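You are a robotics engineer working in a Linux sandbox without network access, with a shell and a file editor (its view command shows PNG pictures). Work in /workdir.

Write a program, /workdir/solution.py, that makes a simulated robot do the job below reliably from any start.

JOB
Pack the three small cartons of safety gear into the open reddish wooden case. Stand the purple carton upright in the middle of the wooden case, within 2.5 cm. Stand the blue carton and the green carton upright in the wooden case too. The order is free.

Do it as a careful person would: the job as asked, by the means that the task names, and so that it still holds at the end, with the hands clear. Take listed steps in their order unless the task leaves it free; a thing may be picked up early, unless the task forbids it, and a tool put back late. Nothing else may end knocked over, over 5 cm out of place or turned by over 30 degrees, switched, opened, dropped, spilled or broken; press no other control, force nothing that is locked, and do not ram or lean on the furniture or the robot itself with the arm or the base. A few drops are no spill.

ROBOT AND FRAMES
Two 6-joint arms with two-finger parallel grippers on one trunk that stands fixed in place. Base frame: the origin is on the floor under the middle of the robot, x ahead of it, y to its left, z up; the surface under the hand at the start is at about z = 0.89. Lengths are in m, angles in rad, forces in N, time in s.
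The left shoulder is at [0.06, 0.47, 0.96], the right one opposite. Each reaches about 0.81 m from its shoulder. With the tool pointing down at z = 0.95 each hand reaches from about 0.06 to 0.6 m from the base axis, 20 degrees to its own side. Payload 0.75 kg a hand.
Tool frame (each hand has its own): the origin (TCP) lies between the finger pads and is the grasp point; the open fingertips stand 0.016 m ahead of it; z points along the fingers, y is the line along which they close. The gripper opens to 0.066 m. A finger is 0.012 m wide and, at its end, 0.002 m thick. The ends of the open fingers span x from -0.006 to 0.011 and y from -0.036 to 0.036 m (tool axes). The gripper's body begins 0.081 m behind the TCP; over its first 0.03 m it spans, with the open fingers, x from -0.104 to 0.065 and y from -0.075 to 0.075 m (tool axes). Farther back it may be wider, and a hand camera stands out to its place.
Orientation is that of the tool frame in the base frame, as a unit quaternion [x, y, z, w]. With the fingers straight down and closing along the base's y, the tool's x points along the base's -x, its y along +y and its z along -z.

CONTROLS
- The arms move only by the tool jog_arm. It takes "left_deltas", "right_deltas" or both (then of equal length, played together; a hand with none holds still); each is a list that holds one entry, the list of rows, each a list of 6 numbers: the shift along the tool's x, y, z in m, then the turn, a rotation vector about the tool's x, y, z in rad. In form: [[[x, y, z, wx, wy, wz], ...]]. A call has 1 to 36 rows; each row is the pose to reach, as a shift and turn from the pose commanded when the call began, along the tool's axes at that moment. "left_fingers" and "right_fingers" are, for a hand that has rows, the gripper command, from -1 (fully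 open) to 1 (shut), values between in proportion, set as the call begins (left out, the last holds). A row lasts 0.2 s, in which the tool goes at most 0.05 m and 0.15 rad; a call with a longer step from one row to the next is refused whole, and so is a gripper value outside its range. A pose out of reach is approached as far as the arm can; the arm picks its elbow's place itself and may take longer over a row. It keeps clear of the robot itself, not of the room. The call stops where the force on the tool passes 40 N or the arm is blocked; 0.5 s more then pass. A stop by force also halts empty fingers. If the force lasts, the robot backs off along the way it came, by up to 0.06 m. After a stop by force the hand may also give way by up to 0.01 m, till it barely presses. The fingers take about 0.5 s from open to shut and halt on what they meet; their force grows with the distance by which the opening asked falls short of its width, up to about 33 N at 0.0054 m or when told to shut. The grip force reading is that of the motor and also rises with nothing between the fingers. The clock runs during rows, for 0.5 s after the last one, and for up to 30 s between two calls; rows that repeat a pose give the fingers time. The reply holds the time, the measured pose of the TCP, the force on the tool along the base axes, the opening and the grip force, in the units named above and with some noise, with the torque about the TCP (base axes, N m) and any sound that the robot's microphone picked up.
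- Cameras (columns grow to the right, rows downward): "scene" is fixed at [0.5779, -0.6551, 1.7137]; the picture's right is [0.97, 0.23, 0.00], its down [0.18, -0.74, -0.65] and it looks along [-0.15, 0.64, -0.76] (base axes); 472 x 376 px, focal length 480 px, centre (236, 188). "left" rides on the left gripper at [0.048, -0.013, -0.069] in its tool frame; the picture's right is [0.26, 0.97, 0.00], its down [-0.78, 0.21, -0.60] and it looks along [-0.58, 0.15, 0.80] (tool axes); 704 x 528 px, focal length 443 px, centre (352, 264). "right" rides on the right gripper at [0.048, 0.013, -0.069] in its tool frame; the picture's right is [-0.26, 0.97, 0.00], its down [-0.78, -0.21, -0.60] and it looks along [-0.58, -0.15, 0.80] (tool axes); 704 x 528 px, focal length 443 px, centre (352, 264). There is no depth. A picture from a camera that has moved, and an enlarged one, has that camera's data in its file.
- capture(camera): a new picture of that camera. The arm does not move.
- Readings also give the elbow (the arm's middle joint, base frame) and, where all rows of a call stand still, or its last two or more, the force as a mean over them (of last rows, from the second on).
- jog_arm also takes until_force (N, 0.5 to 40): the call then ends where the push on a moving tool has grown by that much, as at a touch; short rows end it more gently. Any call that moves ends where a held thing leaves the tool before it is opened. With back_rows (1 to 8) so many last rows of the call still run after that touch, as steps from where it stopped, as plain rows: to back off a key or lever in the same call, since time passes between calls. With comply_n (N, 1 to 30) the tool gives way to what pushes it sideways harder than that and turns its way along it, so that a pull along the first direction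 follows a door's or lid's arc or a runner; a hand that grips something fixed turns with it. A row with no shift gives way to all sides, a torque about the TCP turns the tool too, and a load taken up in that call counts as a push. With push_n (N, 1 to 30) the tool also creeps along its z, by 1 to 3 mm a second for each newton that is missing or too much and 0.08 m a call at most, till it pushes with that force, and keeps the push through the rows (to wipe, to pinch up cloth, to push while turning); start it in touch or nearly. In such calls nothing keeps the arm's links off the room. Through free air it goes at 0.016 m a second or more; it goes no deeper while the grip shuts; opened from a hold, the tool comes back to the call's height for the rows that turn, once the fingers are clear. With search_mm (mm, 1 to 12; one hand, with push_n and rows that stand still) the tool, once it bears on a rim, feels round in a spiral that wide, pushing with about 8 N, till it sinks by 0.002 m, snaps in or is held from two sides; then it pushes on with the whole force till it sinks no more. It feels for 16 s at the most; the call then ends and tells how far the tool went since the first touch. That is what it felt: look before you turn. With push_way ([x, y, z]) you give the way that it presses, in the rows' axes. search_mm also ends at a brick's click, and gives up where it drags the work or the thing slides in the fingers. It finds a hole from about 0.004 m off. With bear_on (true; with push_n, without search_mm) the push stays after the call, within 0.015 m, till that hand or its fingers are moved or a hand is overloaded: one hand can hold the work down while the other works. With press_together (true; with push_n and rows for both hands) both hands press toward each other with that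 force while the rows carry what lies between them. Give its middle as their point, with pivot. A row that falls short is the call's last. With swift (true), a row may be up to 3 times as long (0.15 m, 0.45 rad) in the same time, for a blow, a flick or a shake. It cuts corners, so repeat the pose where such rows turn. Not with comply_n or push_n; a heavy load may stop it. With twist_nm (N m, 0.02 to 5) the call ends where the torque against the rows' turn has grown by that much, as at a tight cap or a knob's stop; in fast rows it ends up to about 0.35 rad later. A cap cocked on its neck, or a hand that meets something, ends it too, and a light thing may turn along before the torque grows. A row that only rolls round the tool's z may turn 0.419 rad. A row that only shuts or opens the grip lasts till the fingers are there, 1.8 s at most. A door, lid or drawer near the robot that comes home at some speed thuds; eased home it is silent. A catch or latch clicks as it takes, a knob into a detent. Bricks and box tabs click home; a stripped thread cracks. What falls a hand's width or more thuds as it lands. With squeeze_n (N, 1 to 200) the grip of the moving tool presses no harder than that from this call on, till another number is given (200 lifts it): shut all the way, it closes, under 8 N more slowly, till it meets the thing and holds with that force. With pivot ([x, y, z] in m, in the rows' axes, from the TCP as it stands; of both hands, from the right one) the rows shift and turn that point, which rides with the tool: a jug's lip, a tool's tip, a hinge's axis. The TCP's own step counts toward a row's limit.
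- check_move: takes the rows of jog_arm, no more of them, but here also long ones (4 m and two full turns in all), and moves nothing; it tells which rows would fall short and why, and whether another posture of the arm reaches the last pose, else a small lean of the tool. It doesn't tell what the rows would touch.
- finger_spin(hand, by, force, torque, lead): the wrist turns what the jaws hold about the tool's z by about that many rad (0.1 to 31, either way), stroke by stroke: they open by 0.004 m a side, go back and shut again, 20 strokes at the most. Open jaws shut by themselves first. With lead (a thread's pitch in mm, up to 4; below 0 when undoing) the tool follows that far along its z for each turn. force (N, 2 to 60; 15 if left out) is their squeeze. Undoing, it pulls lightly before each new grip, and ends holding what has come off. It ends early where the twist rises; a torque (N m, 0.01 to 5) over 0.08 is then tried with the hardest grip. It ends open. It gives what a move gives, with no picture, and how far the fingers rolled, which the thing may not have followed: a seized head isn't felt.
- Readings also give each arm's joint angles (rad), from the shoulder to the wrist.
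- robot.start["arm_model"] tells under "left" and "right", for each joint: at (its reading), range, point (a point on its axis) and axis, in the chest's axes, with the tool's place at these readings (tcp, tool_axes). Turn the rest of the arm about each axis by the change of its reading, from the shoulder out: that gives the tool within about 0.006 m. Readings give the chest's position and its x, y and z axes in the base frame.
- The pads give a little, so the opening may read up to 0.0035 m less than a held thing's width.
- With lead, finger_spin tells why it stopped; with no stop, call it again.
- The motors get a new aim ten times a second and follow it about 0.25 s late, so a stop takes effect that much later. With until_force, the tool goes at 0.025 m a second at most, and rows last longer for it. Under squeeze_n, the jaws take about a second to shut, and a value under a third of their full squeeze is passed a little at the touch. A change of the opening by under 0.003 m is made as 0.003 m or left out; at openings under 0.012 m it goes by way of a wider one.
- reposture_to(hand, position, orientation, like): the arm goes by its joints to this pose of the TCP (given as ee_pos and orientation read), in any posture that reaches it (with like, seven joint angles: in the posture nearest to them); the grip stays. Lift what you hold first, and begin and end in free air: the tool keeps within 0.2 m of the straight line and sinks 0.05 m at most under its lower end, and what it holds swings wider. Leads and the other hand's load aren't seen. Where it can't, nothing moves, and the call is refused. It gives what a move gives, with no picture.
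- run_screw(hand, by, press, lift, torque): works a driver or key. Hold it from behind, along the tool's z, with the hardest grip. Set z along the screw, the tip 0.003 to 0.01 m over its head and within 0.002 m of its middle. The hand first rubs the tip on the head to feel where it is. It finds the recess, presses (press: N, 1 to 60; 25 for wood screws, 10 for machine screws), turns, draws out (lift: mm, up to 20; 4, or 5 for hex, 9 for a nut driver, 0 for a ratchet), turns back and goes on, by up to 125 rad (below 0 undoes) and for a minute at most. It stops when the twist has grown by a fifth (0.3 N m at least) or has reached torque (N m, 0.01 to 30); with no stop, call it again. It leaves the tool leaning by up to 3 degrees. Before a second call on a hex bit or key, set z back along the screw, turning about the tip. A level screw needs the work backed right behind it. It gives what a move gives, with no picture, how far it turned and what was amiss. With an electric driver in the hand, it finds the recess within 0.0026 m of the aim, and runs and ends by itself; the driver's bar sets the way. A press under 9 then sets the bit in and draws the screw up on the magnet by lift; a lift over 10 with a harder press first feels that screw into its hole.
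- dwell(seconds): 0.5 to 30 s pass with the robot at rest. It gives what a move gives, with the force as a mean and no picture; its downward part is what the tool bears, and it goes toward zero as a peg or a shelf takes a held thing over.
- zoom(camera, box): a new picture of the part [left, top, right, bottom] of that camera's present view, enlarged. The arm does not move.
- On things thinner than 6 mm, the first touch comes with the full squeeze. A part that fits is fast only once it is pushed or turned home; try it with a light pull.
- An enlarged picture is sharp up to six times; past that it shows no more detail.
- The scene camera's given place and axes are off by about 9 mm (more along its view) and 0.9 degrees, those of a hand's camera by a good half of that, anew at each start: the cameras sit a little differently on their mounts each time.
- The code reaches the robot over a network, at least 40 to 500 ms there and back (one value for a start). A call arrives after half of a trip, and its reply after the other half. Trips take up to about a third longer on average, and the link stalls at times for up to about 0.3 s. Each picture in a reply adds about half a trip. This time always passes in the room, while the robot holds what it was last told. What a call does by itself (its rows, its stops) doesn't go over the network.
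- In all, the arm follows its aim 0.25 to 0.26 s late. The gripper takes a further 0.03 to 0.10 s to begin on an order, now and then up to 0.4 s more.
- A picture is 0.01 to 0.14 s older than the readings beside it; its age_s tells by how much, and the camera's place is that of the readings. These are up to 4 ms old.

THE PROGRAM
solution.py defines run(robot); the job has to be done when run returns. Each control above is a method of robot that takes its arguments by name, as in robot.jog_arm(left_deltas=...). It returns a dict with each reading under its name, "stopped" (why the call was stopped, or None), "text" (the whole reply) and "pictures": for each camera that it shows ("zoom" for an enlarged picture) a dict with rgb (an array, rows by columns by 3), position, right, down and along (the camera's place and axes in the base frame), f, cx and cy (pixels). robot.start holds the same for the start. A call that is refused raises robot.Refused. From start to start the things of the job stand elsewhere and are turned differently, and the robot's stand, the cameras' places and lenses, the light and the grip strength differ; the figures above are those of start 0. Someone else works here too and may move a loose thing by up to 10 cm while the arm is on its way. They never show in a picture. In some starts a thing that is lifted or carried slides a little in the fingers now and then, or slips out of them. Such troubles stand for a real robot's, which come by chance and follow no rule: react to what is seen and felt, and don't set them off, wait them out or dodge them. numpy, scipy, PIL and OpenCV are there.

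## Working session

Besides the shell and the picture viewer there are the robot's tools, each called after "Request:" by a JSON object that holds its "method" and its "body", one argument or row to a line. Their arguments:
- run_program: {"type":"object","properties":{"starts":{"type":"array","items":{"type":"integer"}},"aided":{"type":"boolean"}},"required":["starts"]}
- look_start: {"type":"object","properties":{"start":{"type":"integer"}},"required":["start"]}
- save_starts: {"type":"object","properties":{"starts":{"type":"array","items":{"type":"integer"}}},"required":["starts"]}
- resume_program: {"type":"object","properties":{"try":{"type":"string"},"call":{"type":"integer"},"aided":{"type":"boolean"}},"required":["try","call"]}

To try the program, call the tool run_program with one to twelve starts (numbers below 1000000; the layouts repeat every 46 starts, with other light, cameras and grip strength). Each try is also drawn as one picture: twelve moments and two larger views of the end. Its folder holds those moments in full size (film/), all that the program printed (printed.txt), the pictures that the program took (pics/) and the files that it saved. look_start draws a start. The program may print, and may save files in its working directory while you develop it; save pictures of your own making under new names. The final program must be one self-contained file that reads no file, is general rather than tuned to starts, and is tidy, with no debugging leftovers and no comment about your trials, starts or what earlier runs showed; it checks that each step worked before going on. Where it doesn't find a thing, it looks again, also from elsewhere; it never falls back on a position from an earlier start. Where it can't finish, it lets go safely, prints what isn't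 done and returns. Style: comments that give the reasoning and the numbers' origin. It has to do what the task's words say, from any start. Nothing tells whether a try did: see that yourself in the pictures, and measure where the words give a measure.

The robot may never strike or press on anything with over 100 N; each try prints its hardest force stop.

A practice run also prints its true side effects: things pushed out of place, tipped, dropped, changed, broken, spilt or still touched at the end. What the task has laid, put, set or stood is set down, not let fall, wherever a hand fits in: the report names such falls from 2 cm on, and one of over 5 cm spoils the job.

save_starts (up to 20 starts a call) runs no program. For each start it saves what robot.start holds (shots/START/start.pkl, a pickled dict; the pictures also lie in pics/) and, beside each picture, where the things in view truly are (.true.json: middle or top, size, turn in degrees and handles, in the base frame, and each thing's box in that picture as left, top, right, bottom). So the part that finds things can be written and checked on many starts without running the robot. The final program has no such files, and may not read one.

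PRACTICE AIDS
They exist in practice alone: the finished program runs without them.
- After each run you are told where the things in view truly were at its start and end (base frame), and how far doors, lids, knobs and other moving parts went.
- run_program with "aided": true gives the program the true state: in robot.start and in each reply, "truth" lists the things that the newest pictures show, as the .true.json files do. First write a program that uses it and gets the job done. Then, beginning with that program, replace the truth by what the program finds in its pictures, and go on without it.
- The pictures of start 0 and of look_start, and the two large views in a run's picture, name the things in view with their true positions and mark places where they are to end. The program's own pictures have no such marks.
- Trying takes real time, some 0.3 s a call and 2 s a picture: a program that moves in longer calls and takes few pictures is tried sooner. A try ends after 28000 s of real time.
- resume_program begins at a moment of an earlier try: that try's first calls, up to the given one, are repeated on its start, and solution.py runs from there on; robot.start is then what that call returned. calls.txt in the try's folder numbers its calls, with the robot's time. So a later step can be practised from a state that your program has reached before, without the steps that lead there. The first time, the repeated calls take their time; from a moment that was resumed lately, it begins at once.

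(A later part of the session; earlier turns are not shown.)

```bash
        self.centre = np.array([shot["cx"], shot["cy"]]) - 0.5
        self.height, self.width = self.rgb.shape[:2]
        self.hidden = np.zeros((self.height, self.width), bool)
        self.rng = np.random.default_rng(0)

    def project(self, points):
        return points[..., :2] / np.maximum(points[..., 2:], 0.005) * self.f + self.centre

    def inside(self, pixels, border=5):
        return ((pixels > border) & (pixels < [self.width - border, self.height - border])).all(-1)

    @staticmethod
    def sample(image, pixels):
        pixels = np.atleast_2d(pixels.T).T.astype(np.float32)
        return cv2.remap(image, pixels.reshape(len(pixels), -1, 2), None, cv2.INTER_LINEAR,
                         borderMode=cv2.BORDER_REPLICATE)

    def at(self, mask, pixels):
        spot = np.clip(np.round(pixels), 0, [self.width - 1, self.height - 1]).astype(int)
        return mask[spot[..., 1], spot[..., 0]]

    def fill(self, points):
        """Mask of the convex body with these corners (camera frame)."""
        mask = np.zeros((self.height, self.width), np.uint8)
        points = points[points[:, 2] > 0.005]
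        if len(points) > 2:
            corners = np.round(np.clip(self.project(points), -2e4, 2e4)).astype(np.int32)
            cv2.fillConvexPoly(mask, cv2.convexHull(corners), 1)
        return mask

    def fill_box(self, view, size):
        along = np.linspace(0, 1, 12)[:, None, None]
        return self.fill(apply(view, ((EDGE_FROM + along * (EDGE_TO - EDGE_FROM)) * size).reshape(-1, 3)))

    def hide_fingers(self, view, opening, margin):
        mask = np.zeros((self.height, self.width), np.uint8)
        for side in (1, -1):
            corners = []
            for z in np.linspace(0.0164, -0.075, 14):
                low, high, inner, outer = finger_section(z, opening)
                corners += [(x, side * y, z) for x in (low, high) for y in (inner, outer)]
            mask |= self.fill(apply(view, np.array(corners)))
        self.hidden = cv2.dilate(mask, np.ones((2 * margin + 1,) * 2)) > 0

    def sort_colours(self):
        """A mask for each thing, one for plywood and one for the robot's grey and black."""
        self.masks = {}
        speck = np.ones((2, 2) if self.width < 500 else (4, 4))
        for name in THINGS:
            mask = ((tint(self.soft, name) > 0) & ~self.hidden).astype(np.uint8)
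            mask = cv2.morphologyEx(mask, cv2.MORPH_OPEN, speck)
            if name != "case":
                # A carton is convex, so the hull of its colour takes in its white labels.
                joined = cv2.morphologyEx(mask, cv2.MORPH_CLOSE, np.ones((5, 5)))
                for blob in cv2.findContours(joined, cv2.RETR_EXTERNAL, cv2.CHAIN_APPROX_SIMPLE)[0]:
                    cv2.fillConvexPoly(mask, cv2.convexHull(blob), 1)
            self.masks[name] = mask > 0
        rest = ~np.any([*self.masks.values(), self.hidden], axis=0)
        self.wood = rest & (chroma(self.soft)[1] < -0.3) & (self.soft.max(-1) > 50)
        self.grey = rest & ~self.wood
        self.blobs = {name: cv2.connectedComponentsWithStats(mask.astype(np.uint8))[1:]
                      for name, mask in self.masks.items()}
        self.sums = {}

    def cover(self, name, views):
        """How well each view covers the thing's colour and spares the bench. Anything else
        might stand in front of it and counts little. By Green's theorem the sum over the
        area is taken along the outline alone, from sums along the rows."""
        if name not in self.sums:
            worth = np.where(self.masks[name], 1, np.where(self.wood, -0.8, -0.15 * ~self.hidden))
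            self.sums[name] = np.pad(np.cumsum(worth, 1), ((0, 0), (1, 0)))
        size = SIZE[name]
        a, b = (self.project(apply(views, end * size)) for end in (EDGE_FROM, EDGE_TO))
        top, bottom = (np.clip(end[..., 1], -0.5, self.height - 0.5) for end in (a, b))
        y = top[..., None] + (bottom - top)[..., None] * np.linspace(0.05, 0.95, 10)
        slant = (b[..., 0] - a[..., 0]) / (b[..., 1] - a[..., 1] + 1e-9)
        x = a[..., :1] + (y - a[..., 1:]) * slant[..., None]
        sums = self.sums[name][np.clip(y + 0.5, 0, self.height - 1).astype(int),
                               np.clip(x + 1, 0, self.width).astype(int)].mean(-1)
        return (sums * (bottom - top) * outline_signs(views, size)).sum(-1)

    def outline(self, name, view, screens):
        """Points on the box's outline, about 5 px apart, that the picture could show; their
        outward normals; and the share of the whole outline that each stands for."""
        size = SIZE[name]
        bevel = 0.003 if name == "case" else 0.001      # the edges are slightly rounded
        eye = inv(view)[:3, 3]
        points, normals, shares = [np.zeros((0, 3))], [np.zeros((0, 2))], [np.zeros(0)]
        edges = np.flatnonzero(outline_signs(view, size))
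        for edge in edges:
            a, b = EDGE_FROM[edge] * (size - 2 * bevel), EDGE_TO[edge] * (size - 2 * bevel)
            out = np.cross(b - a, a - eye)
            out *= np.sign(out @ (FACE_A[edge] + FACE_B[edge])) / norm(out)
            line = np.linspace(a, b, 150)[5:-5] + bevel * out
            seen = apply(view, line)
            pixels = self.project(seen)
            fine = (seen[:, 2] > 0.015) & self.inside(pixels)
            if fine.sum() < 2:
                continue
            run = norm(pixels[fine] - pixels[fine][0], axis=1)
            _, first, count = np.unique(run // 5, return_index=True, return_counts=True)
            normal = (view[:3, :3] @ out)[:2]
            points.append(line[fine][first])
            normals.append(np.tile(normal / norm(normal), (len(first), 1)))
            shares.append(count / len(line) / len(edges))
        points, normals, shares = map(np.concatenate, (points, normals, shares))
        seen = apply(view, points)
        free = ~blocked(seen, screens) & ~self.at(self.hidden, self.project(seen))
        return points[free], normals[free], shares[free]

    def finger_outline(self, view, opening):
        """The same for the three straight edges that bound each finger in its own camera."""
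        points, normals = [], []
        for side in (1, -1):
            (x0, x1, y0, y1), (u0, u1, v0, v1) = (finger_section(z, opening) for z in (0.0164, -0.015))
            middle = self.project(apply(view, np.array([[0, side * (y0 + 0.004), -0.01]])))[0]
            for a, b, count in (([x1, y1, 0.0164], [u1, v1, -0.015], 18),
                                ([x1, y0, 0.0164], [x0, y0, 0.0164], 7),
                                ([x0, y0, 0.0164], [u0, v0, -0.015], 18)):
                line = np.linspace(a, b, count)[1:-1] * [1, side, 1]
                ends = self.project(apply(view, line[[0, -1]]))
                normal = (ends[1] - ends[0])[::-1] * [1, -1]
                points.append(line)
                normals += [normal * np.sign(normal @ (ends[0] - middle)) / norm(normal)] * len(line)
        points = np.concatenate(points)
        return points, np.array(normals), np.full(len(points), 1 / len(points))

    def find_edges(self, name, pixels, normals, reach):
        """Along each normal, the nearby pixel where the thing's colour ends."""
        offsets = np.arange(-reach - 4, reach + 5)
        lines = pixels[:, None] + normals[:, None] * offsets[:, None]
        colours = np.mean([self.sample(self.rgb, lines + k * (normals[:, ::-1] * [1, -1])[:, None])
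                           for k in range(-2, 3)], axis=0)

        def moved(values, by):
            return values[:, 4 + by:len(offsets) - 4 + by]

        root = np.sqrt(colours + 6)
        slope = np.pad(norm(root[:, 2:] - root[:, :-2], axis=2), ((0, 0), (1, 1)))
        own = np.log(75 / (colours.max(-1) + 10)) / 2 if name == "fingers" else tint(colours, name)
        inner = np.max([moved(own, -k) for k in (1, 2, 3)], axis=0)
        outer = np.minimum(moved(own, 2) + moved(own, 3), moved(own, 3) + moved(own, 4)) / 2
        before, peak, after = (moved(slope, k) for k in (-1, 0, 1))
        ends = (inner - outer > 0.08) & (peak >= before) & (peak >= after)
        if name != "fingers":
            ends &= (inner > -0.02) & (outer < 0.02)
        merit = (ends * np.minimum(inner - outer, 0.4) * np.sqrt(peak)
                 * np.exp(-0.5 * (offsets[4:-4] / reach) ** 2))
        best = np.arange(len(pixels)), merit.argmax(1)
        fraction = (after - before)[best] / np.maximum(2 * (2 * peak - before - after)[best], 1e-3)
        edges = pixels + normals * (offsets[4:-4][best[1]] + np.clip(fraction, -1, 1))[:, None]
        found = (merit[best] > 0.03) & self.inside(edges, 2)
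        return edges, found & ~self.at(self.hidden, edges + 2 * normals)

    def refine(self, name, expected, spread, step, outline):
        """Draw the outline onto the picture's edges, starting at expected @ step."""
        prior = inv(spread)
        for reach in (10, 6, 4, 3):
            view = expected @ to_pose(step)
            points, normals, shares = outline(view)
            if len(points) < 8:
                return None
            pixels = self.project(apply(view, points))
            edges, found = self.find_edges(name, pixels, normals, reach)
            match = Match(points, normals, edges, None)
            for _ in range(3):
                # Neighbouring points share their errors, so each counts as good to 2 px only.
                miss = match.misses(self, view)
                match = match._replace(weights=found / (1 + (3 * miss / reach) ** 2) ** 2 / 2 ** 2)
                stiffness, pull = match.normal_equations(self, view)
                step = step - np.linalg.solve(stiffness + prior, pull + prior @ step)
                view = expected @ to_pose(step)
        on_edge = found & (np.abs(match.misses(self, view)) < 1.5)
        in_sight = on_edge | (name == "fingers")
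        if name != "fingers":
            # Grey well inside the outline is most likely an arm in front of the thing.
            in_sight |= ~(self.at(self.grey, pixels - 3 * normals) & self.at(self.grey, pixels - 6 * normals))
        if on_edge.sum() < 8:
            return None
        return Fit(view, match, step @ prior @ step, on_edge.sum() / in_sight.sum(),
                   shares[on_edge].sum(), 0 if name == "fingers" else self.clash(name, view))

    def clash(self, name, view):
        area = self.fill_box(view, SIZE[name])
        core = cv2.erode(area, np.ones((5, 5))) > 0
        labels = self.blobs[name][0]
        own = np.isin(labels, np.unique(labels[core & self.masks[name]]))
        spilt = own & (cv2.dilate(area, np.ones((7, 7))) == 0)
        wrong = (core & self.wood).sum() + spilt.sum()
        return wrong / max(wrong + (own & ~spilt).sum(), 1)

    def fit(self, name, expected, spread, screens):
        """Fit a box that is expected at a view, with this covariance: by area, then by edges."""
        scale = 0.3 * np.sqrt(self.masks[name].sum() + 400)
        prior = inv(spread)

        def score(steps):
            return (self.cover(name, expected @ to_pose(steps))
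                    - 0.5 * scale * np.einsum("ni,ij,nj->n", steps, prior, steps))

        step = best_sample(score, 2 * spread, self.rng)
        return self.refine(name, expected, spread, step, lambda view: self.outline(name, view, screens))

    def fit_fingers(self, expected, spread, opening):
        dark = -cv2.GaussianBlur(np.log(self.rgb.max(-1) + 10), (0, 0), 3)
        points, normals, _ = self.finger_outline(expected, opening)

        def score(steps):
            pixels = self.project(apply(expected @ to_pose(steps), points))
            contrast = self.sample(dark, pixels - 5 * normals) - self.sample(dark, pixels + 5 * normals)
            return np.clip(contrast, -0.3, 0.8).sum(1)

        step = best_sample(score, 2 * spread, self.rng, count=600)
        return self.refine("fingers", expected, spread, step,
                           lambda view: self.finger_outline(view, opening))

E
cat > 3_world.py <<'E'

# -------------------------------------------------------------------------- the estimate

# The three ways in which a carton can rest: upright, on its narrow side and flat.
POSTURES = (np.eye(4), turn("y", np.pi / 2), turn("x", np.pi / 2))
# Sigmas of a thing's pose, along and about the base's axes: one that rests somewhere near ...
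RESTING = np.array([0.03, 0.03, 0.0005, 0.003, 0.003, 20 * DEG])
# ... and, in the tool's axes, one between the pads, which fix y and the turns about x and z.
HELD = np.array([0.008, 0.0015, 0.008, 2 * DEG, 8 * DEG, 2 * DEG])


class World:
    """Kalman filter over the things' poses and the robot's errors, six numbers to a block.

    A thing's block is a small step about its middle, along the axes of the base or of the
    hand that holds it. "play" is what constant joint errors leave unexplained of a hand's
    pose; it starts afresh with each picture.
    """

    def __init__(self, start):
        blocks = ["scene", "play", *THINGS] + [(kind, hand) for kind in ("joints", "mount") for hand in SIDE]
        self.slot = {block: slice(6 * k, 6 * k + 6) for k, block in enumerate(blocks)}
        self.mean = np.zeros(6 * len(blocks))
        self.spread = np.zeros((len(self.mean),) * 2)
        self.anchor = dict.fromkeys(THINGS)
        self.holder = dict.fromkeys(THINGS)
        self.calibrated = dict.fromkeys(SIDE, False)
        self.given = {camera: self.stated_pose(shot) for camera, shot in start["pictures"].items()}
        self.joints, self.opening = {}, {}
        self.read(start)
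        # The cameras' sigmas are the stated ones. The stated 2 to 6 degrees of the hand arise
        # mostly in the three small joints of the wrist.
        self.reset("scene", [0.007, 0.007, 0.011] + [0.7 * DEG] * 3)
        for hand in SIDE:
            self.given[hand] = inv(forward(hand, self.joints[hand])) @ self.given[hand]
            self.reset(("mount", hand), [0.004, 0.004, 0.006] + [0.4 * DEG] * 3)
            self.reset(("joints", hand), np.array([0.9, 0.9, 1.0, 2.2, 2.2, 2.5]) * DEG)

    @staticmethod
    def stated_pose(shot):
        pose = shift(shot["position"])
        pose[:3, :3] = Rotation.from_matrix(np.c_[shot["right"], shot["down"], shot["along"]]).as_matrix()
        return pose

    def read(self, reply):
        for hand in SIDE:
            if hand + "_joint angles" in reply:
                self.joints[hand] = joints_of(hand, reply)
                self.opening[hand] = reply[hand + "_opening"]

    def reset(self, block, sigmas):
        slot = self.slot[block]
        self.mean[slot] = 0
        self.spread[slot, :] = self.spread[:, slot] = 0
        self.loosen(block, sigmas)

    def loosen(self, block, sigmas):
        slot = self.slot[block]
        self.spread[slot, slot] += np.diag(np.square(sigmas))

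    def block(self, block, state=None):
        return (self.mean if state is None else state)[..., self.slot[block]]

    def tool(self, hand, state=None):
        """Where the hand truly is."""
        return forward(hand, self.joints[hand] + self.block(("joints", hand), state))

    def camera(self, camera, state=None):
        if camera == "scene":
            return self.given[camera] @ to_pose(self.block("scene", state))
        return (self.tool(camera, state) @ to_pose(self.block("play", state)) @ self.given[camera]
                @ to_pose(self.block(("mount", camera), state)))

    def local(self, name, state=None):
        """A thing's pose in the frame of the base, or of the hand that holds it."""
        middle = self.anchor[name][:3, 3]
        return shift(middle) @ to_pose(self.block(name, state)) @ shift(-middle) @ self.anchor[name]

    def pose(self, name, state=None):
        if self.holder[name] is None:
            return self.local(name, state)
        return (self.tool(self.holder[name], state) @ to_pose(self.block("play", state))
                @ self.local(name, state))

    def known(self):
        return [name for name in THINGS if self.anchor[name] is not None]

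    def standing(self, but=None):
        return {name: self.pose(name) for name in self.known() if name != but and not self.holder[name]}

    def view(self, camera, name, state=None):
        if name == "fingers":
            return inv(self.given[camera] @ to_pose(self.block(("mount", camera), state)))
        return inv(self.camera(camera, state)) @ self.pose(name, state)

    def linearise(self, camera, name, state):
        """A thing's view, and how that changes with the state."""
        view = self.view(camera, name, state)
        nudged = self.view(camera, name, state + 1e-5 * np.eye(len(state)))
        return view, to_step(inv(view) @ nudged).T / 1e-5

    def expect(self, camera, name):
        view, slope = self.linearise(camera, name, self.mean)
        return view, slope @ self.spread @ slope.T + 1e-8 * np.eye(6)

    def absorb(self, camera, name, picture, fit):
        """Iterated Kalman update with the edges of a fit."""
        stiffness, pull = fit.match.normal_equations(picture, fit.view)
        state = self.mean
        for _ in range(3):
            view, slope = self.linearise(camera, name, state)
            gain = self.spread @ slope.T @ inv(np.eye(6) + stiffness @ slope @ self.spread @ slope.T)
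            off = to_step(inv(fit.view) @ view) - slope @ (state - self.mean)
            state = self.mean - gain @ (pull + stiffness @ off)
        self.mean = state
        self.spread = self.spread - gain @ stiffness @ slope @ self.spread
        self.spread = (self.spread + self.spread.T) / 2

    def rest(self, name, pose, sigmas=RESTING):
        """Take a thing to rest at about this pose, squarely on the bench or the case's floor."""
        pose = pose.copy()
        axis = np.abs(pose[2, :3]).argmax()
        lean = np.cross(pose[:3, axis] * np.sign(pose[2, axis]), [0, 0, 1])
        spin = Rotation.from_rotvec(lean * np.arcsin(min(norm(lean), 1)) / (norm(lean) + 1e-12))
        pose[:3, :3] = spin.as_matrix() @ pose[:3, :3]
        packed = name != "case" and "case" in self.known() and in_case(self.pose("case"), pose[:3, 3])
        pose[2, 3] = (FLOOR if packed else BENCH) + half_height(pose, SIZE[name])
        self.anchor[name], self.holder[name] = pose, None
        self.reset(name, sigmas)

    def hold(self, name, hand):
        """Take a carton to be gripped: the pads have centred it and squared it to themselves."""
        pose = inv(self.tool(hand)) @ self.pose(name)
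        pose[:3, :3] = Rotation.align_vectors([[0, np.sign(pose[1, 1]), 0]],
                                              [pose[:3, 1]])[0].as_matrix() @ pose[:3, :3]
        pose[1, 3] = 0
        self.anchor[name], self.holder[name] = pose, hand
        self.reset(name, HELD)

    def forget(self, name):
        self.anchor[name] = self.holder[name] = None

    def screens(self, camera, name):
        """The boxes that may hide part of a thing from this camera."""
        boxes = []
        for other in self.known():
            if other != name:
                view = self.view(camera, other)
                boxes += case_walls(view) if other == "case" else [(view, CARTON)]
        return [(view, size + 0.003) for view, size in boxes]

    def observe(self, camera, shot):
        """Bring the estimate up to date with a picture; returns the things that it confirms."""
        picture = Picture(shot)
        self.reset("play", [0.001] * 3 + [0.2 * DEG] * 3)
        for name in CARTONS:
            if self.holder[name]:
                self.loosen(name, HELD * [0.7, 0.2, 0.7, 0.2, 0.7, 0.2])    # it may have slid
        if camera != "scene":
            # The joints' errors drift a little with posture and load.
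            self.loosen(("joints", camera), np.array([0.03, 0.04, 0.05, 0.12, 0.12, 0.12]) * DEG)
            self.calibrate(camera, picture)
            picture.hide_fingers(self.view(camera, "fingers"), self.opening[camera],
                                 5 if self.calibrated[camera] else 25)
        picture.sort_colours()
        order = sorted(THINGS, key=lambda name: -picture.masks[name].sum())
        seen = [name for name in order if name in self.known() and self.follow(camera, name, picture)]
        for name in order:
            if name not in seen and not self.holder[name]:
                if self.search(camera, name, picture):
                    seen.append(name)
                elif name in self.known() and self.vacated(camera, name, picture):
                    self.forget(name)
        self.mean[self.slot["play"]] = 0
        return seen

    def calibrate(self, hand, picture):
        """The open fingers' outline tells how the camera sits on the hand."""
        if not self.calibrated[hand] and self.opening[hand] > JAWS - 0.002:
            fit = picture.fit_fingers(*self.expect(hand, "fingers"), JAWS)
            if fit and fit.agree > 0.8 and fit.surprise < 30:
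                self.absorb(hand, "fingers", picture, fit)
                self.calibrated[hand] = True

    def follow(self, camera, name, picture):
        """Look for a thing where it is expected. Chance exceeds a surprise of 25 (six degrees
        of freedom) less than once in a thousand times; beyond that the thing has moved."""
        if picture.masks[name].sum() < 40:
            return False
        fit = picture.fit(name, *self.expect(camera, name), self.screens(camera, name))
        if not fit or fit.surprise > 25 or fit.agree < 0.6 or fit.clash > 0.15 or fit.whole < 0.12:
            return False
        self.absorb(camera, name, picture, fit)
        return True

    def search(self, camera, name, picture):
        """Look for a thing wherever its colour shows on the bench. A new pose is taken only
        if much of the outline is seen and no other pose explains the picture as well."""
        eye = self.camera(camera)
        _, stats, centres = picture.blobs[name]
        before = self.anchor[name], self.mean.copy(), self.spread.copy()
        sigmas = RESTING * ([2, 2, 1, 1, 1, 1] if name == "case" else [1, 1, 8, 1, 1, 1])
        spots = []
        for blob in 1 + np.argsort(-stats[1:, cv2.CC_STAT_AREA])[:4]:
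            ray = eye[:3, :3] @ np.r_[(centres[blob] - picture.centre) / picture.f, 1]
            depth = (BENCH + 0.05 - eye[2, 3]) / min(ray[2], -1e-3)
            spot = eye[:3, 3] + depth * ray
            # In the arms' range, and showing at least half as much as the smallest face.
            area = stats[blob, cv2.CC_STAT_AREA] * (depth / picture.f) ** 2
            if 0.1 < spot[0] < 0.95 and abs(spot[1]) < 0.8 and area > np.sort(SIZE[name])[:2].prod() / 2:
                spots.append(spot)
        fits = []
        for posture in POSTURES[:1 if name == "case" else 3]:
            for spot, yaw in itertools.product(spots, np.arange(4) * np.pi / 4):
                self.rest(name, shift(spot) @ turn("z", yaw) @ posture, sigmas)
                fit = picture.fit(name, *self.expect(camera, name), self.screens(camera, name))
                if fit and fit.surprise < 30 and fit.clash < 0.12:
                    fits.append((fit.agree * np.sqrt(fit.whole) - fit.clash, fit))
        self.anchor[name], self.mean, self.spread = before
        if not fits:
            return False
        merit, best = max(fits, key=lambda entry: entry[0])
        rival = max((other for other, fit in fits if self.differ(fit.view, best.view)), default=0)
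        if best.agree < 0.7 or best.whole < 0.4 or rival > 0.9 * merit:
            return False
        self.rest(name, eye @ best.view)
        self.absorb(camera, name, picture, best)
        return True

    @staticmethod
    def differ(one, other):
        """Whether two poses of a box differ by more than noise and the box's symmetry."""
        between = inv(one) @ other
        return norm(between[:3, 3]) > 0.03 or np.abs(np.diag(between)[:3]).min() < np.cos(20 * DEG)

    def vacated(self, camera, name, picture):
        """Whether the picture shows bare wood where the thing was thought to be."""
        inner = np.array(list(itertools.product(np.linspace(-0.4, 0.4, 5), repeat=3))) * SIZE[name]
        points = apply(self.view(camera, name), inner)
        pixels = picture.project(points)
        pixels = pixels[(points[:, 2] > 0.02) & picture.inside(pixels)
                        & ~blocked(points, self.screens(camera, name))]
        bare = picture.wood if name == "case" else picture.wood | picture.masks["case"]
        count, own = picture.at(bare, pixels).sum(), picture.at(picture.masks[name], pixels).sum()
        return count > 25 and count > 0.4 * (count + own)

E
cd /workdir; cat > dev/mk.sh <<'E'
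#!/bin/bash
# core.py: the clean program; solution.py: with "dbg", plus the practice logging
cd /workdir; cat src/[0-9]_*.py > dev/core.py
if [ "$1" = dbg ]; then cat dev/core.py dev/dbg.py $2 > solution.py; elif [ "$1" = clean ]; then cp dev/core.py solution.py; fi
E
chmod +x dev/mk.sh; dev/mk.sh
cat > dev/t4.py <<'E'
import sys,pickle,time;sys.path.insert(0,'dev')
from core import *
from col import truth
np.set_printoptions(precision=1,suppress=True,linewidth=170)
def err(W,n,x):
    P=W.pose(n);d=(P[:3,3]-x['centre'])*1000
    return f"{n[0]}({d[0]:.0f},{d[1]:.0f},{d[2]:.0f};{(np.degrees(yaw_of(P))-x['yaw']+90)%180-90:.0f}{'' if abs(P[2,2])>.9 else ' LYING'})"
for s in map(int,sys.argv[1:]):
    d=pickle.load(open(f'shots/{s}/start.pkl','rb'));tr=truth(s);W=World(d);t0=time.time();o=[]
    for c in ('scene','left','right'): o.append(''.join(n[0] for n in W.observe(c,d['pictures'][c])))
    print(s,o,list(W.calibrated.values()),' '.join(err(W,n,tr[n]) if n in tr else n for n in W.known()),round(time.time()-t0,1),flush=True)
E
export OMP_NUM_THREADS=1; (python3 dev/t4.py $(seq 0 22) > /tmp/a.txt 2>&1 &  python3 dev/t4.py $(seq 23 45) > /tmp/b.txt 2>&1; wait); cat /tmp/a.txt /tmp/b.txt
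```

```text
0 ['cbg', 'cg', 'bp'] [True, True] c(-1,-1,-0;-0) p(-6,-2,0;1) b(-5,-3,-0;0) g(-5,-2,0;0) 1.3
1 ['cgb', 'cgp', 'cgb'] [True, True] c(3,-3,0;-1) p(6,1,-0;-1) b(-0,0,-0;-1) g(5,2,-0;-1) 1.6
2 ['cgpb', 'cgp', 'cbp'] [False, False] c(3,2,-0;-0) p(3,3,0;-0) b(2,2,0;0) g(3,2,-0;-0) 1.3
3 ['c', 'cg', 'b'] [True, True] c(-8,1,-0;0) b(1,2,-0;1) g(-8,2,-0;-0) 1.9
4 ['cbgp', 'gc', 'cbp'] [True, True] c(3,-4,-1;-1) p(4,-0,0;-2) b(2,1,0;-1) g(3,0,0;-1) 1.2
5 ['cbgp', 'pgcb', 'cb'] [True, True] c(1,0,-0;0) p(-1,-2,-0;0) b(0,-1,0;1) g(0,-1,0;-0) 1.2
6 ['cbgp', 'cg', 'cpb'] [True, True] c(7,-8,-0;0) p(-1,-3,-0;-1) b(1,-4,0;-0) g(0,-4,0;-0) 1.2
7 ['cpg', 'cgp', 'cpb'] [False, True] c(-1,6,-1;1) p(-2,4,1;0) b(0,3,-0;1) g(-2,2,0;1) 1.3
8 ['cbp', 'cb', ''] [True, True] case p(4,5,-0;2) b(6,3,0;1) 1.3
9 ['cgb', 'cg', 'bcp'] [True, True] case p(0,-2,0;1) b(1,-3,0;-0) g(2,-3,-0;-1) 1.6
10 ['c', 'cg', 'cbp'] [True, True] c(-0,2,-0;1) p(-0,1,-0;0) b(0,1,0;-0) g(-3,-1,0;1) 1.7
11 ['cpb', 'cb', 'pc'] [True, False] c(-2,1,-0;0) p(-3,0,0;0) b(0,-3,-0;-0) 1.4
12 ['cbpg', 'gc', 'cpb'] [True, True] c(3,-1,-1;0) p(3,-3,0;0) b(4,-3,0;1) g(-1,2,-0;-1) 1.1
13 ['cbg', 'cg', 'c'] [True, True] c(7,3,-0;-1) b(3,3,-0;-2) g(8,5,0;-0) 0.8
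14 ['cbgp', 'cgp', 'bc'] [True, True] c(0,5,-0;0) p(0,3,0;0) b(4,2,0;1) g(-1,2,0;0) 1.0
15 ['cg', 'cg', ''] [True, True] c(-10,-1,-0;1) g(-8,-2,-0;0) 1.0
16 ['cgp', 'pgc', 'cpb'] [True, True] c(-2,-5,-0;-1) p(0,-1,0;-1) b(-2,-2,-0;-0) g(3,-2,0;-0) 1.6
17 ['g', '', 'cpb'] [True, True] c(-7,28,-0;2) p(-7,19,-0;3) b(-2,15,0;2) 2.5
18 ['cbpg', 'cg', 'pcb'] [True, True] c(2,3,-0;-0) p(3,3,-0;-0) b(3,3,0;1) g(3,2,0;-0) 1.1
19 ['cbgp', 'gc', 'cpb'] [True, True] case p(4,-4,0;-1) b(2,-4,0;-1) g(5,-6,0;-1) 1.2
20 ['cgbp', 'cgp', 'cpb'] [True, True] c(-3,1,-0;0) p(-4,1,-0;-0) b(-3,1,-0;-0) g(-3,2,0;-0) 1.2
21 ['cbgp', 'cgp', 'cbp'] [True, True] case p(-0,3,0;1) b(2,3,0;1) g(1,4,0;1) 1.2
22 ['cpb', 'cpg', 'cpb'] [True, True] c(1,3,-0;-0) p(1,4,0;-1) b(1,4,0;-1) g(3,4,-0;-0) 1.7
23 ['bgp', 'g', 'bp'] [True, True] p(-1,-2,-0;2) b(2,-2,-0;-0) g(-1,-3,-0;0) 1.3
24 ['cbgp', 'cgp', 'cbp'] [True, True] c(0,-0,-0;0) p(1,-2,0;0) b(4,-1,0;1) g(1,-2,0;1) 1.2
25 ['cg', '', 'cpb'] [True, True] c(-0,-4,-0;-1) p(2,2,-0;-2) b(-1,1,0;-1) g(3,-1,-0;-2) 1.7
26 ['cgb', 'cg', 'cbp'] [True, True] c(-3,1,-0;-1) p(-9,5,0;-0) b(-6,-1,-0;-1) g(0,5,-0;-1) 1.4
27 ['cbp', 'cpg', 'cbp'] [True, True] c(1,-1,-0;0) p(0,-3,0;0) b(2,-3,0;1) g(-0,-3,-0;0) 1.2
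28 ['cgp', 'cgp', 'cpbg'] [True, True] c(-3,3,-0;0) p(-4,1,0;1) b(-2,0,0;1) g(-102,-356,-0;-34) 1.2
29 ['cgp', 'cgp', 'cb'] [True, True] c(0,0,-0;-1) p(-0,-13,-12;-1 LYING) b(1,-0,-0;-0) g(1,0,0;-0) 1.5
30 ['c', 'cpg', 'cpb'] [True, True] c(-6,-2,0;-0) p(-5,1,0;-1) b(-7,1,-0;-1) g(-5,0,-0;-1) 1.5
31 ['cpg', 'cgp', 'pcbg'] [True, True] c(-6,3,-0;0) p(-6,0,0;1) b(-4,-0,-0;1) g(-107,-294,0;-36) 1.4
32 ['cbp', 'cbg', 'cbp'] [True, True] c(1,-1,-0;-0) p(2,-0,0;0) b(2,-1,0;0) g(4,2,-0;-1) 1.3
33 ['cp', 'cp', 'cpb'] [False, True] c(3,4,0;-0) p(4,5,0;0) b(1,5,-0;-0) 1.5
34 ['cbp', 'c', 'cbp'] [True, True] c(2,6,-0;-0) p(-1,6,0;1) b(1,5,0;0) 1.2
35 ['cgpb', 'cgp', 'cgb'] [True, True] c(-0,3,-0;-0) p(0,2,0;0) b(-1,2,0;-2) g(-0,2,-0;0) 1.2
36 ['cpb', 'cp', 'cb'] [True, True] c(-2,3,0;-0) p(-3,-0,-0;0) b(-7,2,-0;-0) 1.5
37 ['cgp', 'cpg', 'cb'] [True, True] case p(-5,-4,-0;-0) b(9,-6,0;2) g(-3,-3,0;1) 1.4
38 ['cbpg', 'cgp', 'b'] [True, True] c(1,-4,-1;-0) p(1,-5,0;0) b(2,-5,-0;1) g(1,-4,0;0) 1.4
39 ['cbpg', 'cgp', 'cbp'] [False, True] c(9,-2,-0;-1) p(7,-2,-0;-0) b(8,-0,0;-0) g(10,0,0;-0) 1.1
40 ['cgp', 'gc', 'cpb'] [True, True] c(2,-1,0;-0) p(1,0,0;0) b(1,-0,-0;-0) g(3,-0,0;-1) 1.5
41 ['cpb', 'cpg', 'cpb'] [True, True] c(2,-4,-0;-0) p(4,2,0;-1) b(3,1,-0;-1) g(5,1,-0;-0) 1.7
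42 ['cgbp', '', 'bp'] [True, True] c(-7,4,-0;1) p(-7,2,0;-0) b(-7,1,-0;-1) g(-5,3,-0;1) 1.4
43 ['cgp', 'gb', 'bp'] [True, True] p(-10,2,0;-0) b(-7,2,-0;-1) g(4,5,-0;-3) 1.6
44 ['cgp', '', 'c'] [True, True] c(9,9,-0;1) p(3,2,0;-6) g(5,4,0;-2) 1.1
45 ['cgbp', 'cgp', 'cpb'] [True, True] c(-1,2,-0;-0) p(-1,2,0;0) b(-0,2,0;0) g(0,3,0;-0) 1.5
```

```bash
cd /workdir; ls; ls src dev runs; cat dev/mk.sh; wc -l src/*.py; cat src/1_geometry.py
```

```text
dev
pics
runs
shots
solution.py
src
start0
dev:
a.png
b.png
col.py
core.py
feat.py
fing.py
h.png
kin.py
kin0.py
m0.png
m12.png
m24.png
m36.png
mk.sh
mont.py
scat.py
t1.py
t2.py
t3.py
t4.py
tab.py
vis0.py

runs:
004_start0
005_start0
006_start0
006_start22
006_start3

src:
1_geometry.py
2_vision.py
3_world.py
#!/bin/bash
# core.py: the clean program; solution.py: with "dbg", plus the practice logging
cd /workdir; cat src/[0-9]_*.py > dev/core.py
if [ "$1" = dbg ]; then cat dev/core.py dev/dbg.py $2 > solution.py; elif [ "$1" = clean ]; then cp dev/core.py solution.py; fi
  183 src/1_geometry.py
  310 src/2_vision.py
  246 src/3_world.py
  739 total
"""Pack three cartons upright into the wooden case, the purple one in its middle.

The readings are some degrees off, so the program keeps one estimate (a Kalman filter) of
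the things' poses together with the errors of the joints and of the cameras, and feeds it
with the outlines of the cartons, the case and its own fingers. A small search picks the
order, the arm, the lean of the hand and the spot for each carton. Every step is checked in
a new picture, and the plan is made anew from what is seen.

Poses are 4 x 4 matrices in the base frame; lengths are in m and angles in rad.
"""
import itertools
from collections import namedtuple

import cv2
import numpy as np
from numpy.linalg import inv, norm
from scipy.spatial.transform import Rotation

# ---------------------------------------------------------------------------- the things

BENCH = 0.89                                # height of the work surface
CARTON = np.array([0.075, 0.040, 0.100])    # width, thickness, height; only 0.040 fits the jaws
CASE = np.array([0.200, 0.280, 0.070])      # outside measures
WALL = 0.010                                # thickness of the case's walls and floor
FLOOR = BENCH + WALL
RIM = BENCH + CASE[2]
CARTONS = ("purple", "blue", "green")
THINGS = ("case",) + CARTONS
SIZE = {"case": CASE, **{name: CARTON for name in CARTONS}}

# ----------------------------------------------------------------------------- the robot

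SIDE = {"left": 1, "right": -1}
# Link measures: robot.start["arm_model"] with every joint turned back to zero.
SHOULDER = {hand: np.array([0.06, 0.47 * side, 0.96]) for hand, side in SIDE.items()}
UPPER_ARM = np.array([0.0596, 0.0, 0.3])
FOREARM = 0.3
HAND = 0.2
# The stretched arm puts the wrist 0.606 from the shoulder. At 0.597 the elbow is still
# bent by 20 degrees, which leaves room for corrections.
REACH = 0.597
JAWS = 0.066
DEG = np.pi / 180


def shift(xyz):
    xyz = np.asarray(xyz, float)
    pose = np.tile(np.eye(4), xyz.shape[:-1] + (1, 1))
    pose[..., :3, 3] = xyz
    return pose


def turn(axis, angle):
    """Turn about the axis "x", "y" or "z"."""
    angle = np.asarray(angle, float)
    i, j = {"x": (1, 2), "y": (2, 0), "z": (0, 1)}[axis]
    pose = np.tile(np.eye(4), angle.shape + (1, 1))
    pose[..., i, i] = pose[..., j, j] = np.cos(angle)
    pose[..., j, i] = np.sin(angle)
    pose[..., i, j] = -np.sin(angle)
    return pose


def to_pose(step):
    """Pose from a shift and a rotation vector, the form of jog_arm's rows."""
    step = np.asarray(step, float)
    pose = shift(step[..., :3])
    pose[..., :3, :3] = Rotation.from_rotvec(step[..., 3:]).as_matrix()
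    return pose


def to_step(pose):
    spin = Rotation.from_matrix(pose[..., :3, :3]).as_rotvec()
    return np.concatenate([pose[..., :3, 3], spin], -1)


def apply(pose, points):
    return points @ np.swapaxes(pose[..., :3, :3], -1, -2) + pose[..., None, :3, 3]


def wrap(angle):
    return (angle + np.pi) % (2 * np.pi) - np.pi


def yaw_of(pose):
    """Heading of a carton or a hand, read from its y axis, which stays level in both."""
    return np.arctan2(-pose[..., 0, 1], pose[..., 1, 1])


def hand_pose(xyz, heading, lean):
    """Fingers down, then leant so that they point towards the heading; jaws close level."""
    return shift(xyz) @ turn("z", heading) @ turn("y", np.pi - lean)


def joints_of(hand, reply):
    """The six moving joints, with the left arm's mirrored ones signed like the right's."""
    side = -SIDE[hand]
    return np.array(reply[hand + "_joint angles"])[[0, 1, 3, 4, 5, 6]] * [side, 1, 1, side, 1, side]


def forward(hand, q):
    q = np.moveaxis(np.asarray(q), -1, 0)
    return (shift(SHOULDER[hand]) @ turn("z", q[0]) @ turn("y", q[1]) @ shift(UPPER_ARM)
            @ turn("y", q[2]) @ shift([0, 0, FOREARM])
            @ turn("z", q[3]) @ turn("y", q[4]) @ turn("z", q[5]) @ shift([0, 0, HAND]))


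def wrist_of(hand, pose):
    return pose[..., :3, 3] - HAND * pose[..., :3, 2] - SHOULDER[hand]


def inverse(hand, pose):
    """Joints for a pose, elbow up and wrist bent downward; too far gives a straight arm."""
    wrist = wrist_of(hand, pose)
    upper, crank = norm(UPPER_ARM), np.arctan2(UPPER_ARM[0], UPPER_ARM[2])
    cosine = ((wrist ** 2).sum(-1) - upper ** 2 - FOREARM ** 2) / (2 * upper * FOREARM)
    bend = np.arccos(np.clip(cosine, -1, 1))
    waist = np.arctan2(wrist[..., 1], wrist[..., 0])
    shoulder = (np.arctan2(norm(wrist[..., :2], axis=-1), wrist[..., 2]) - crank
                - np.arctan2(FOREARM * np.sin(bend), upper + FOREARM * np.cos(bend)))
    rest = turn("y", -(shoulder + bend + crank)) @ turn("z", -waist) @ pose
    return np.stack([waist, shoulder, bend + crank,
                     np.arctan2(rest[..., 1, 2], rest[..., 0, 2]),
                     np.arccos(np.clip(rest[..., 2, 2], -1, 1)),
                     np.arctan2(rest[..., 2, 1], -rest[..., 2, 0])], -1)


def joint_room(q):
    """Least angle left to a joint's end. The ends are arm_model's, less 5 degrees for the
    joints' errors; the wrist also keeps from stretching, where its two rolls line up."""
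    low = np.array([-120, -99, 20, -150, 10, -168]) * DEG
    high = np.array([120, 65, 165, 150, 121, 168]) * DEG
    return np.minimum(q - low, high - q).min(-1)


def within_reach(hand, pose):
    """The pose, drawn level towards the shoulder as far as it lies out of reach."""
    wrist = wrist_of(hand, pose)
    out = norm(wrist[..., :2], axis=-1, keepdims=True)
    excess = np.maximum(out - np.sqrt(np.maximum(REACH ** 2 - wrist[..., 2:] ** 2, 0.01)), 0)
    return shift(-wrist * [1, 1, 0] * excess / out) @ pose


def finger_section(z, opening):
    """Corners (low x, high x, inner y, outer y) of the finger on the +y side at this z.
    A finger is a wedge; the two sections were measured in the hand cameras' pictures."""
    tip = np.array([-0.0022, 0.0076, 0.0, 0.0022])          # at z = 0.0164
    root = np.array([-0.0217, 0.0195, 0.0052, 0.0255])      # at z = -0.040
    return tip + (root - tip) * (0.0164 - z) / 0.0564 + np.array([0, 0, 0.5, 0.5]) * opening


def gripper_balls(opening):
    """The hand as balls (x, y, z, radius in the tool frame), within the stated spans."""
    balls = []
    for z in (0.016, 0.004, -0.008, -0.02, -0.035, -0.05, -0.065):
        low, high, _, outer = finger_section(z, opening)
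        across = (low, high) if z > -0.01 else (low, (low + high) / 2, high)
        balls += [(x, side * outer, z, 0) for x in across for side in (1, -1)]
    balls += [(x, y, -0.094, 0.014) for x in (-0.022, 0.022)
              for y in (-0.064, -0.032, 0, 0.032, 0.064)]                   # the jaws' rail
    balls += [(0.054, y, -0.078, 0.012) for y in (-0.013, 0.013)]           # the camera
    balls += [(-0.075, 0, -0.1, 0.034)]                                     # block opposite it
    balls += [(0, 0, z, 0.036) for z in (-0.13, -0.165, -0.2)]              # the wrist
    return np.array(balls)


def case_walls(pose):
    """The four walls as (pose, size)."""
    walls = []
    for axis, side in itertools.product((0, 1), (1, -1)):
        size = CASE.copy()
        size[axis] = WALL
        walls.append((pose @ shift(side * (CASE - size) / 2), size))
    return walls


def in_case(case, xyz):
    return bool((np.abs(apply(inv(case), np.array([xyz]))[0, :2]) < CASE[:2] / 2 - WALL).all())


def half_height(pose, size=CARTON):
    return np.abs(pose[..., 2, :3]) @ size / 2
```

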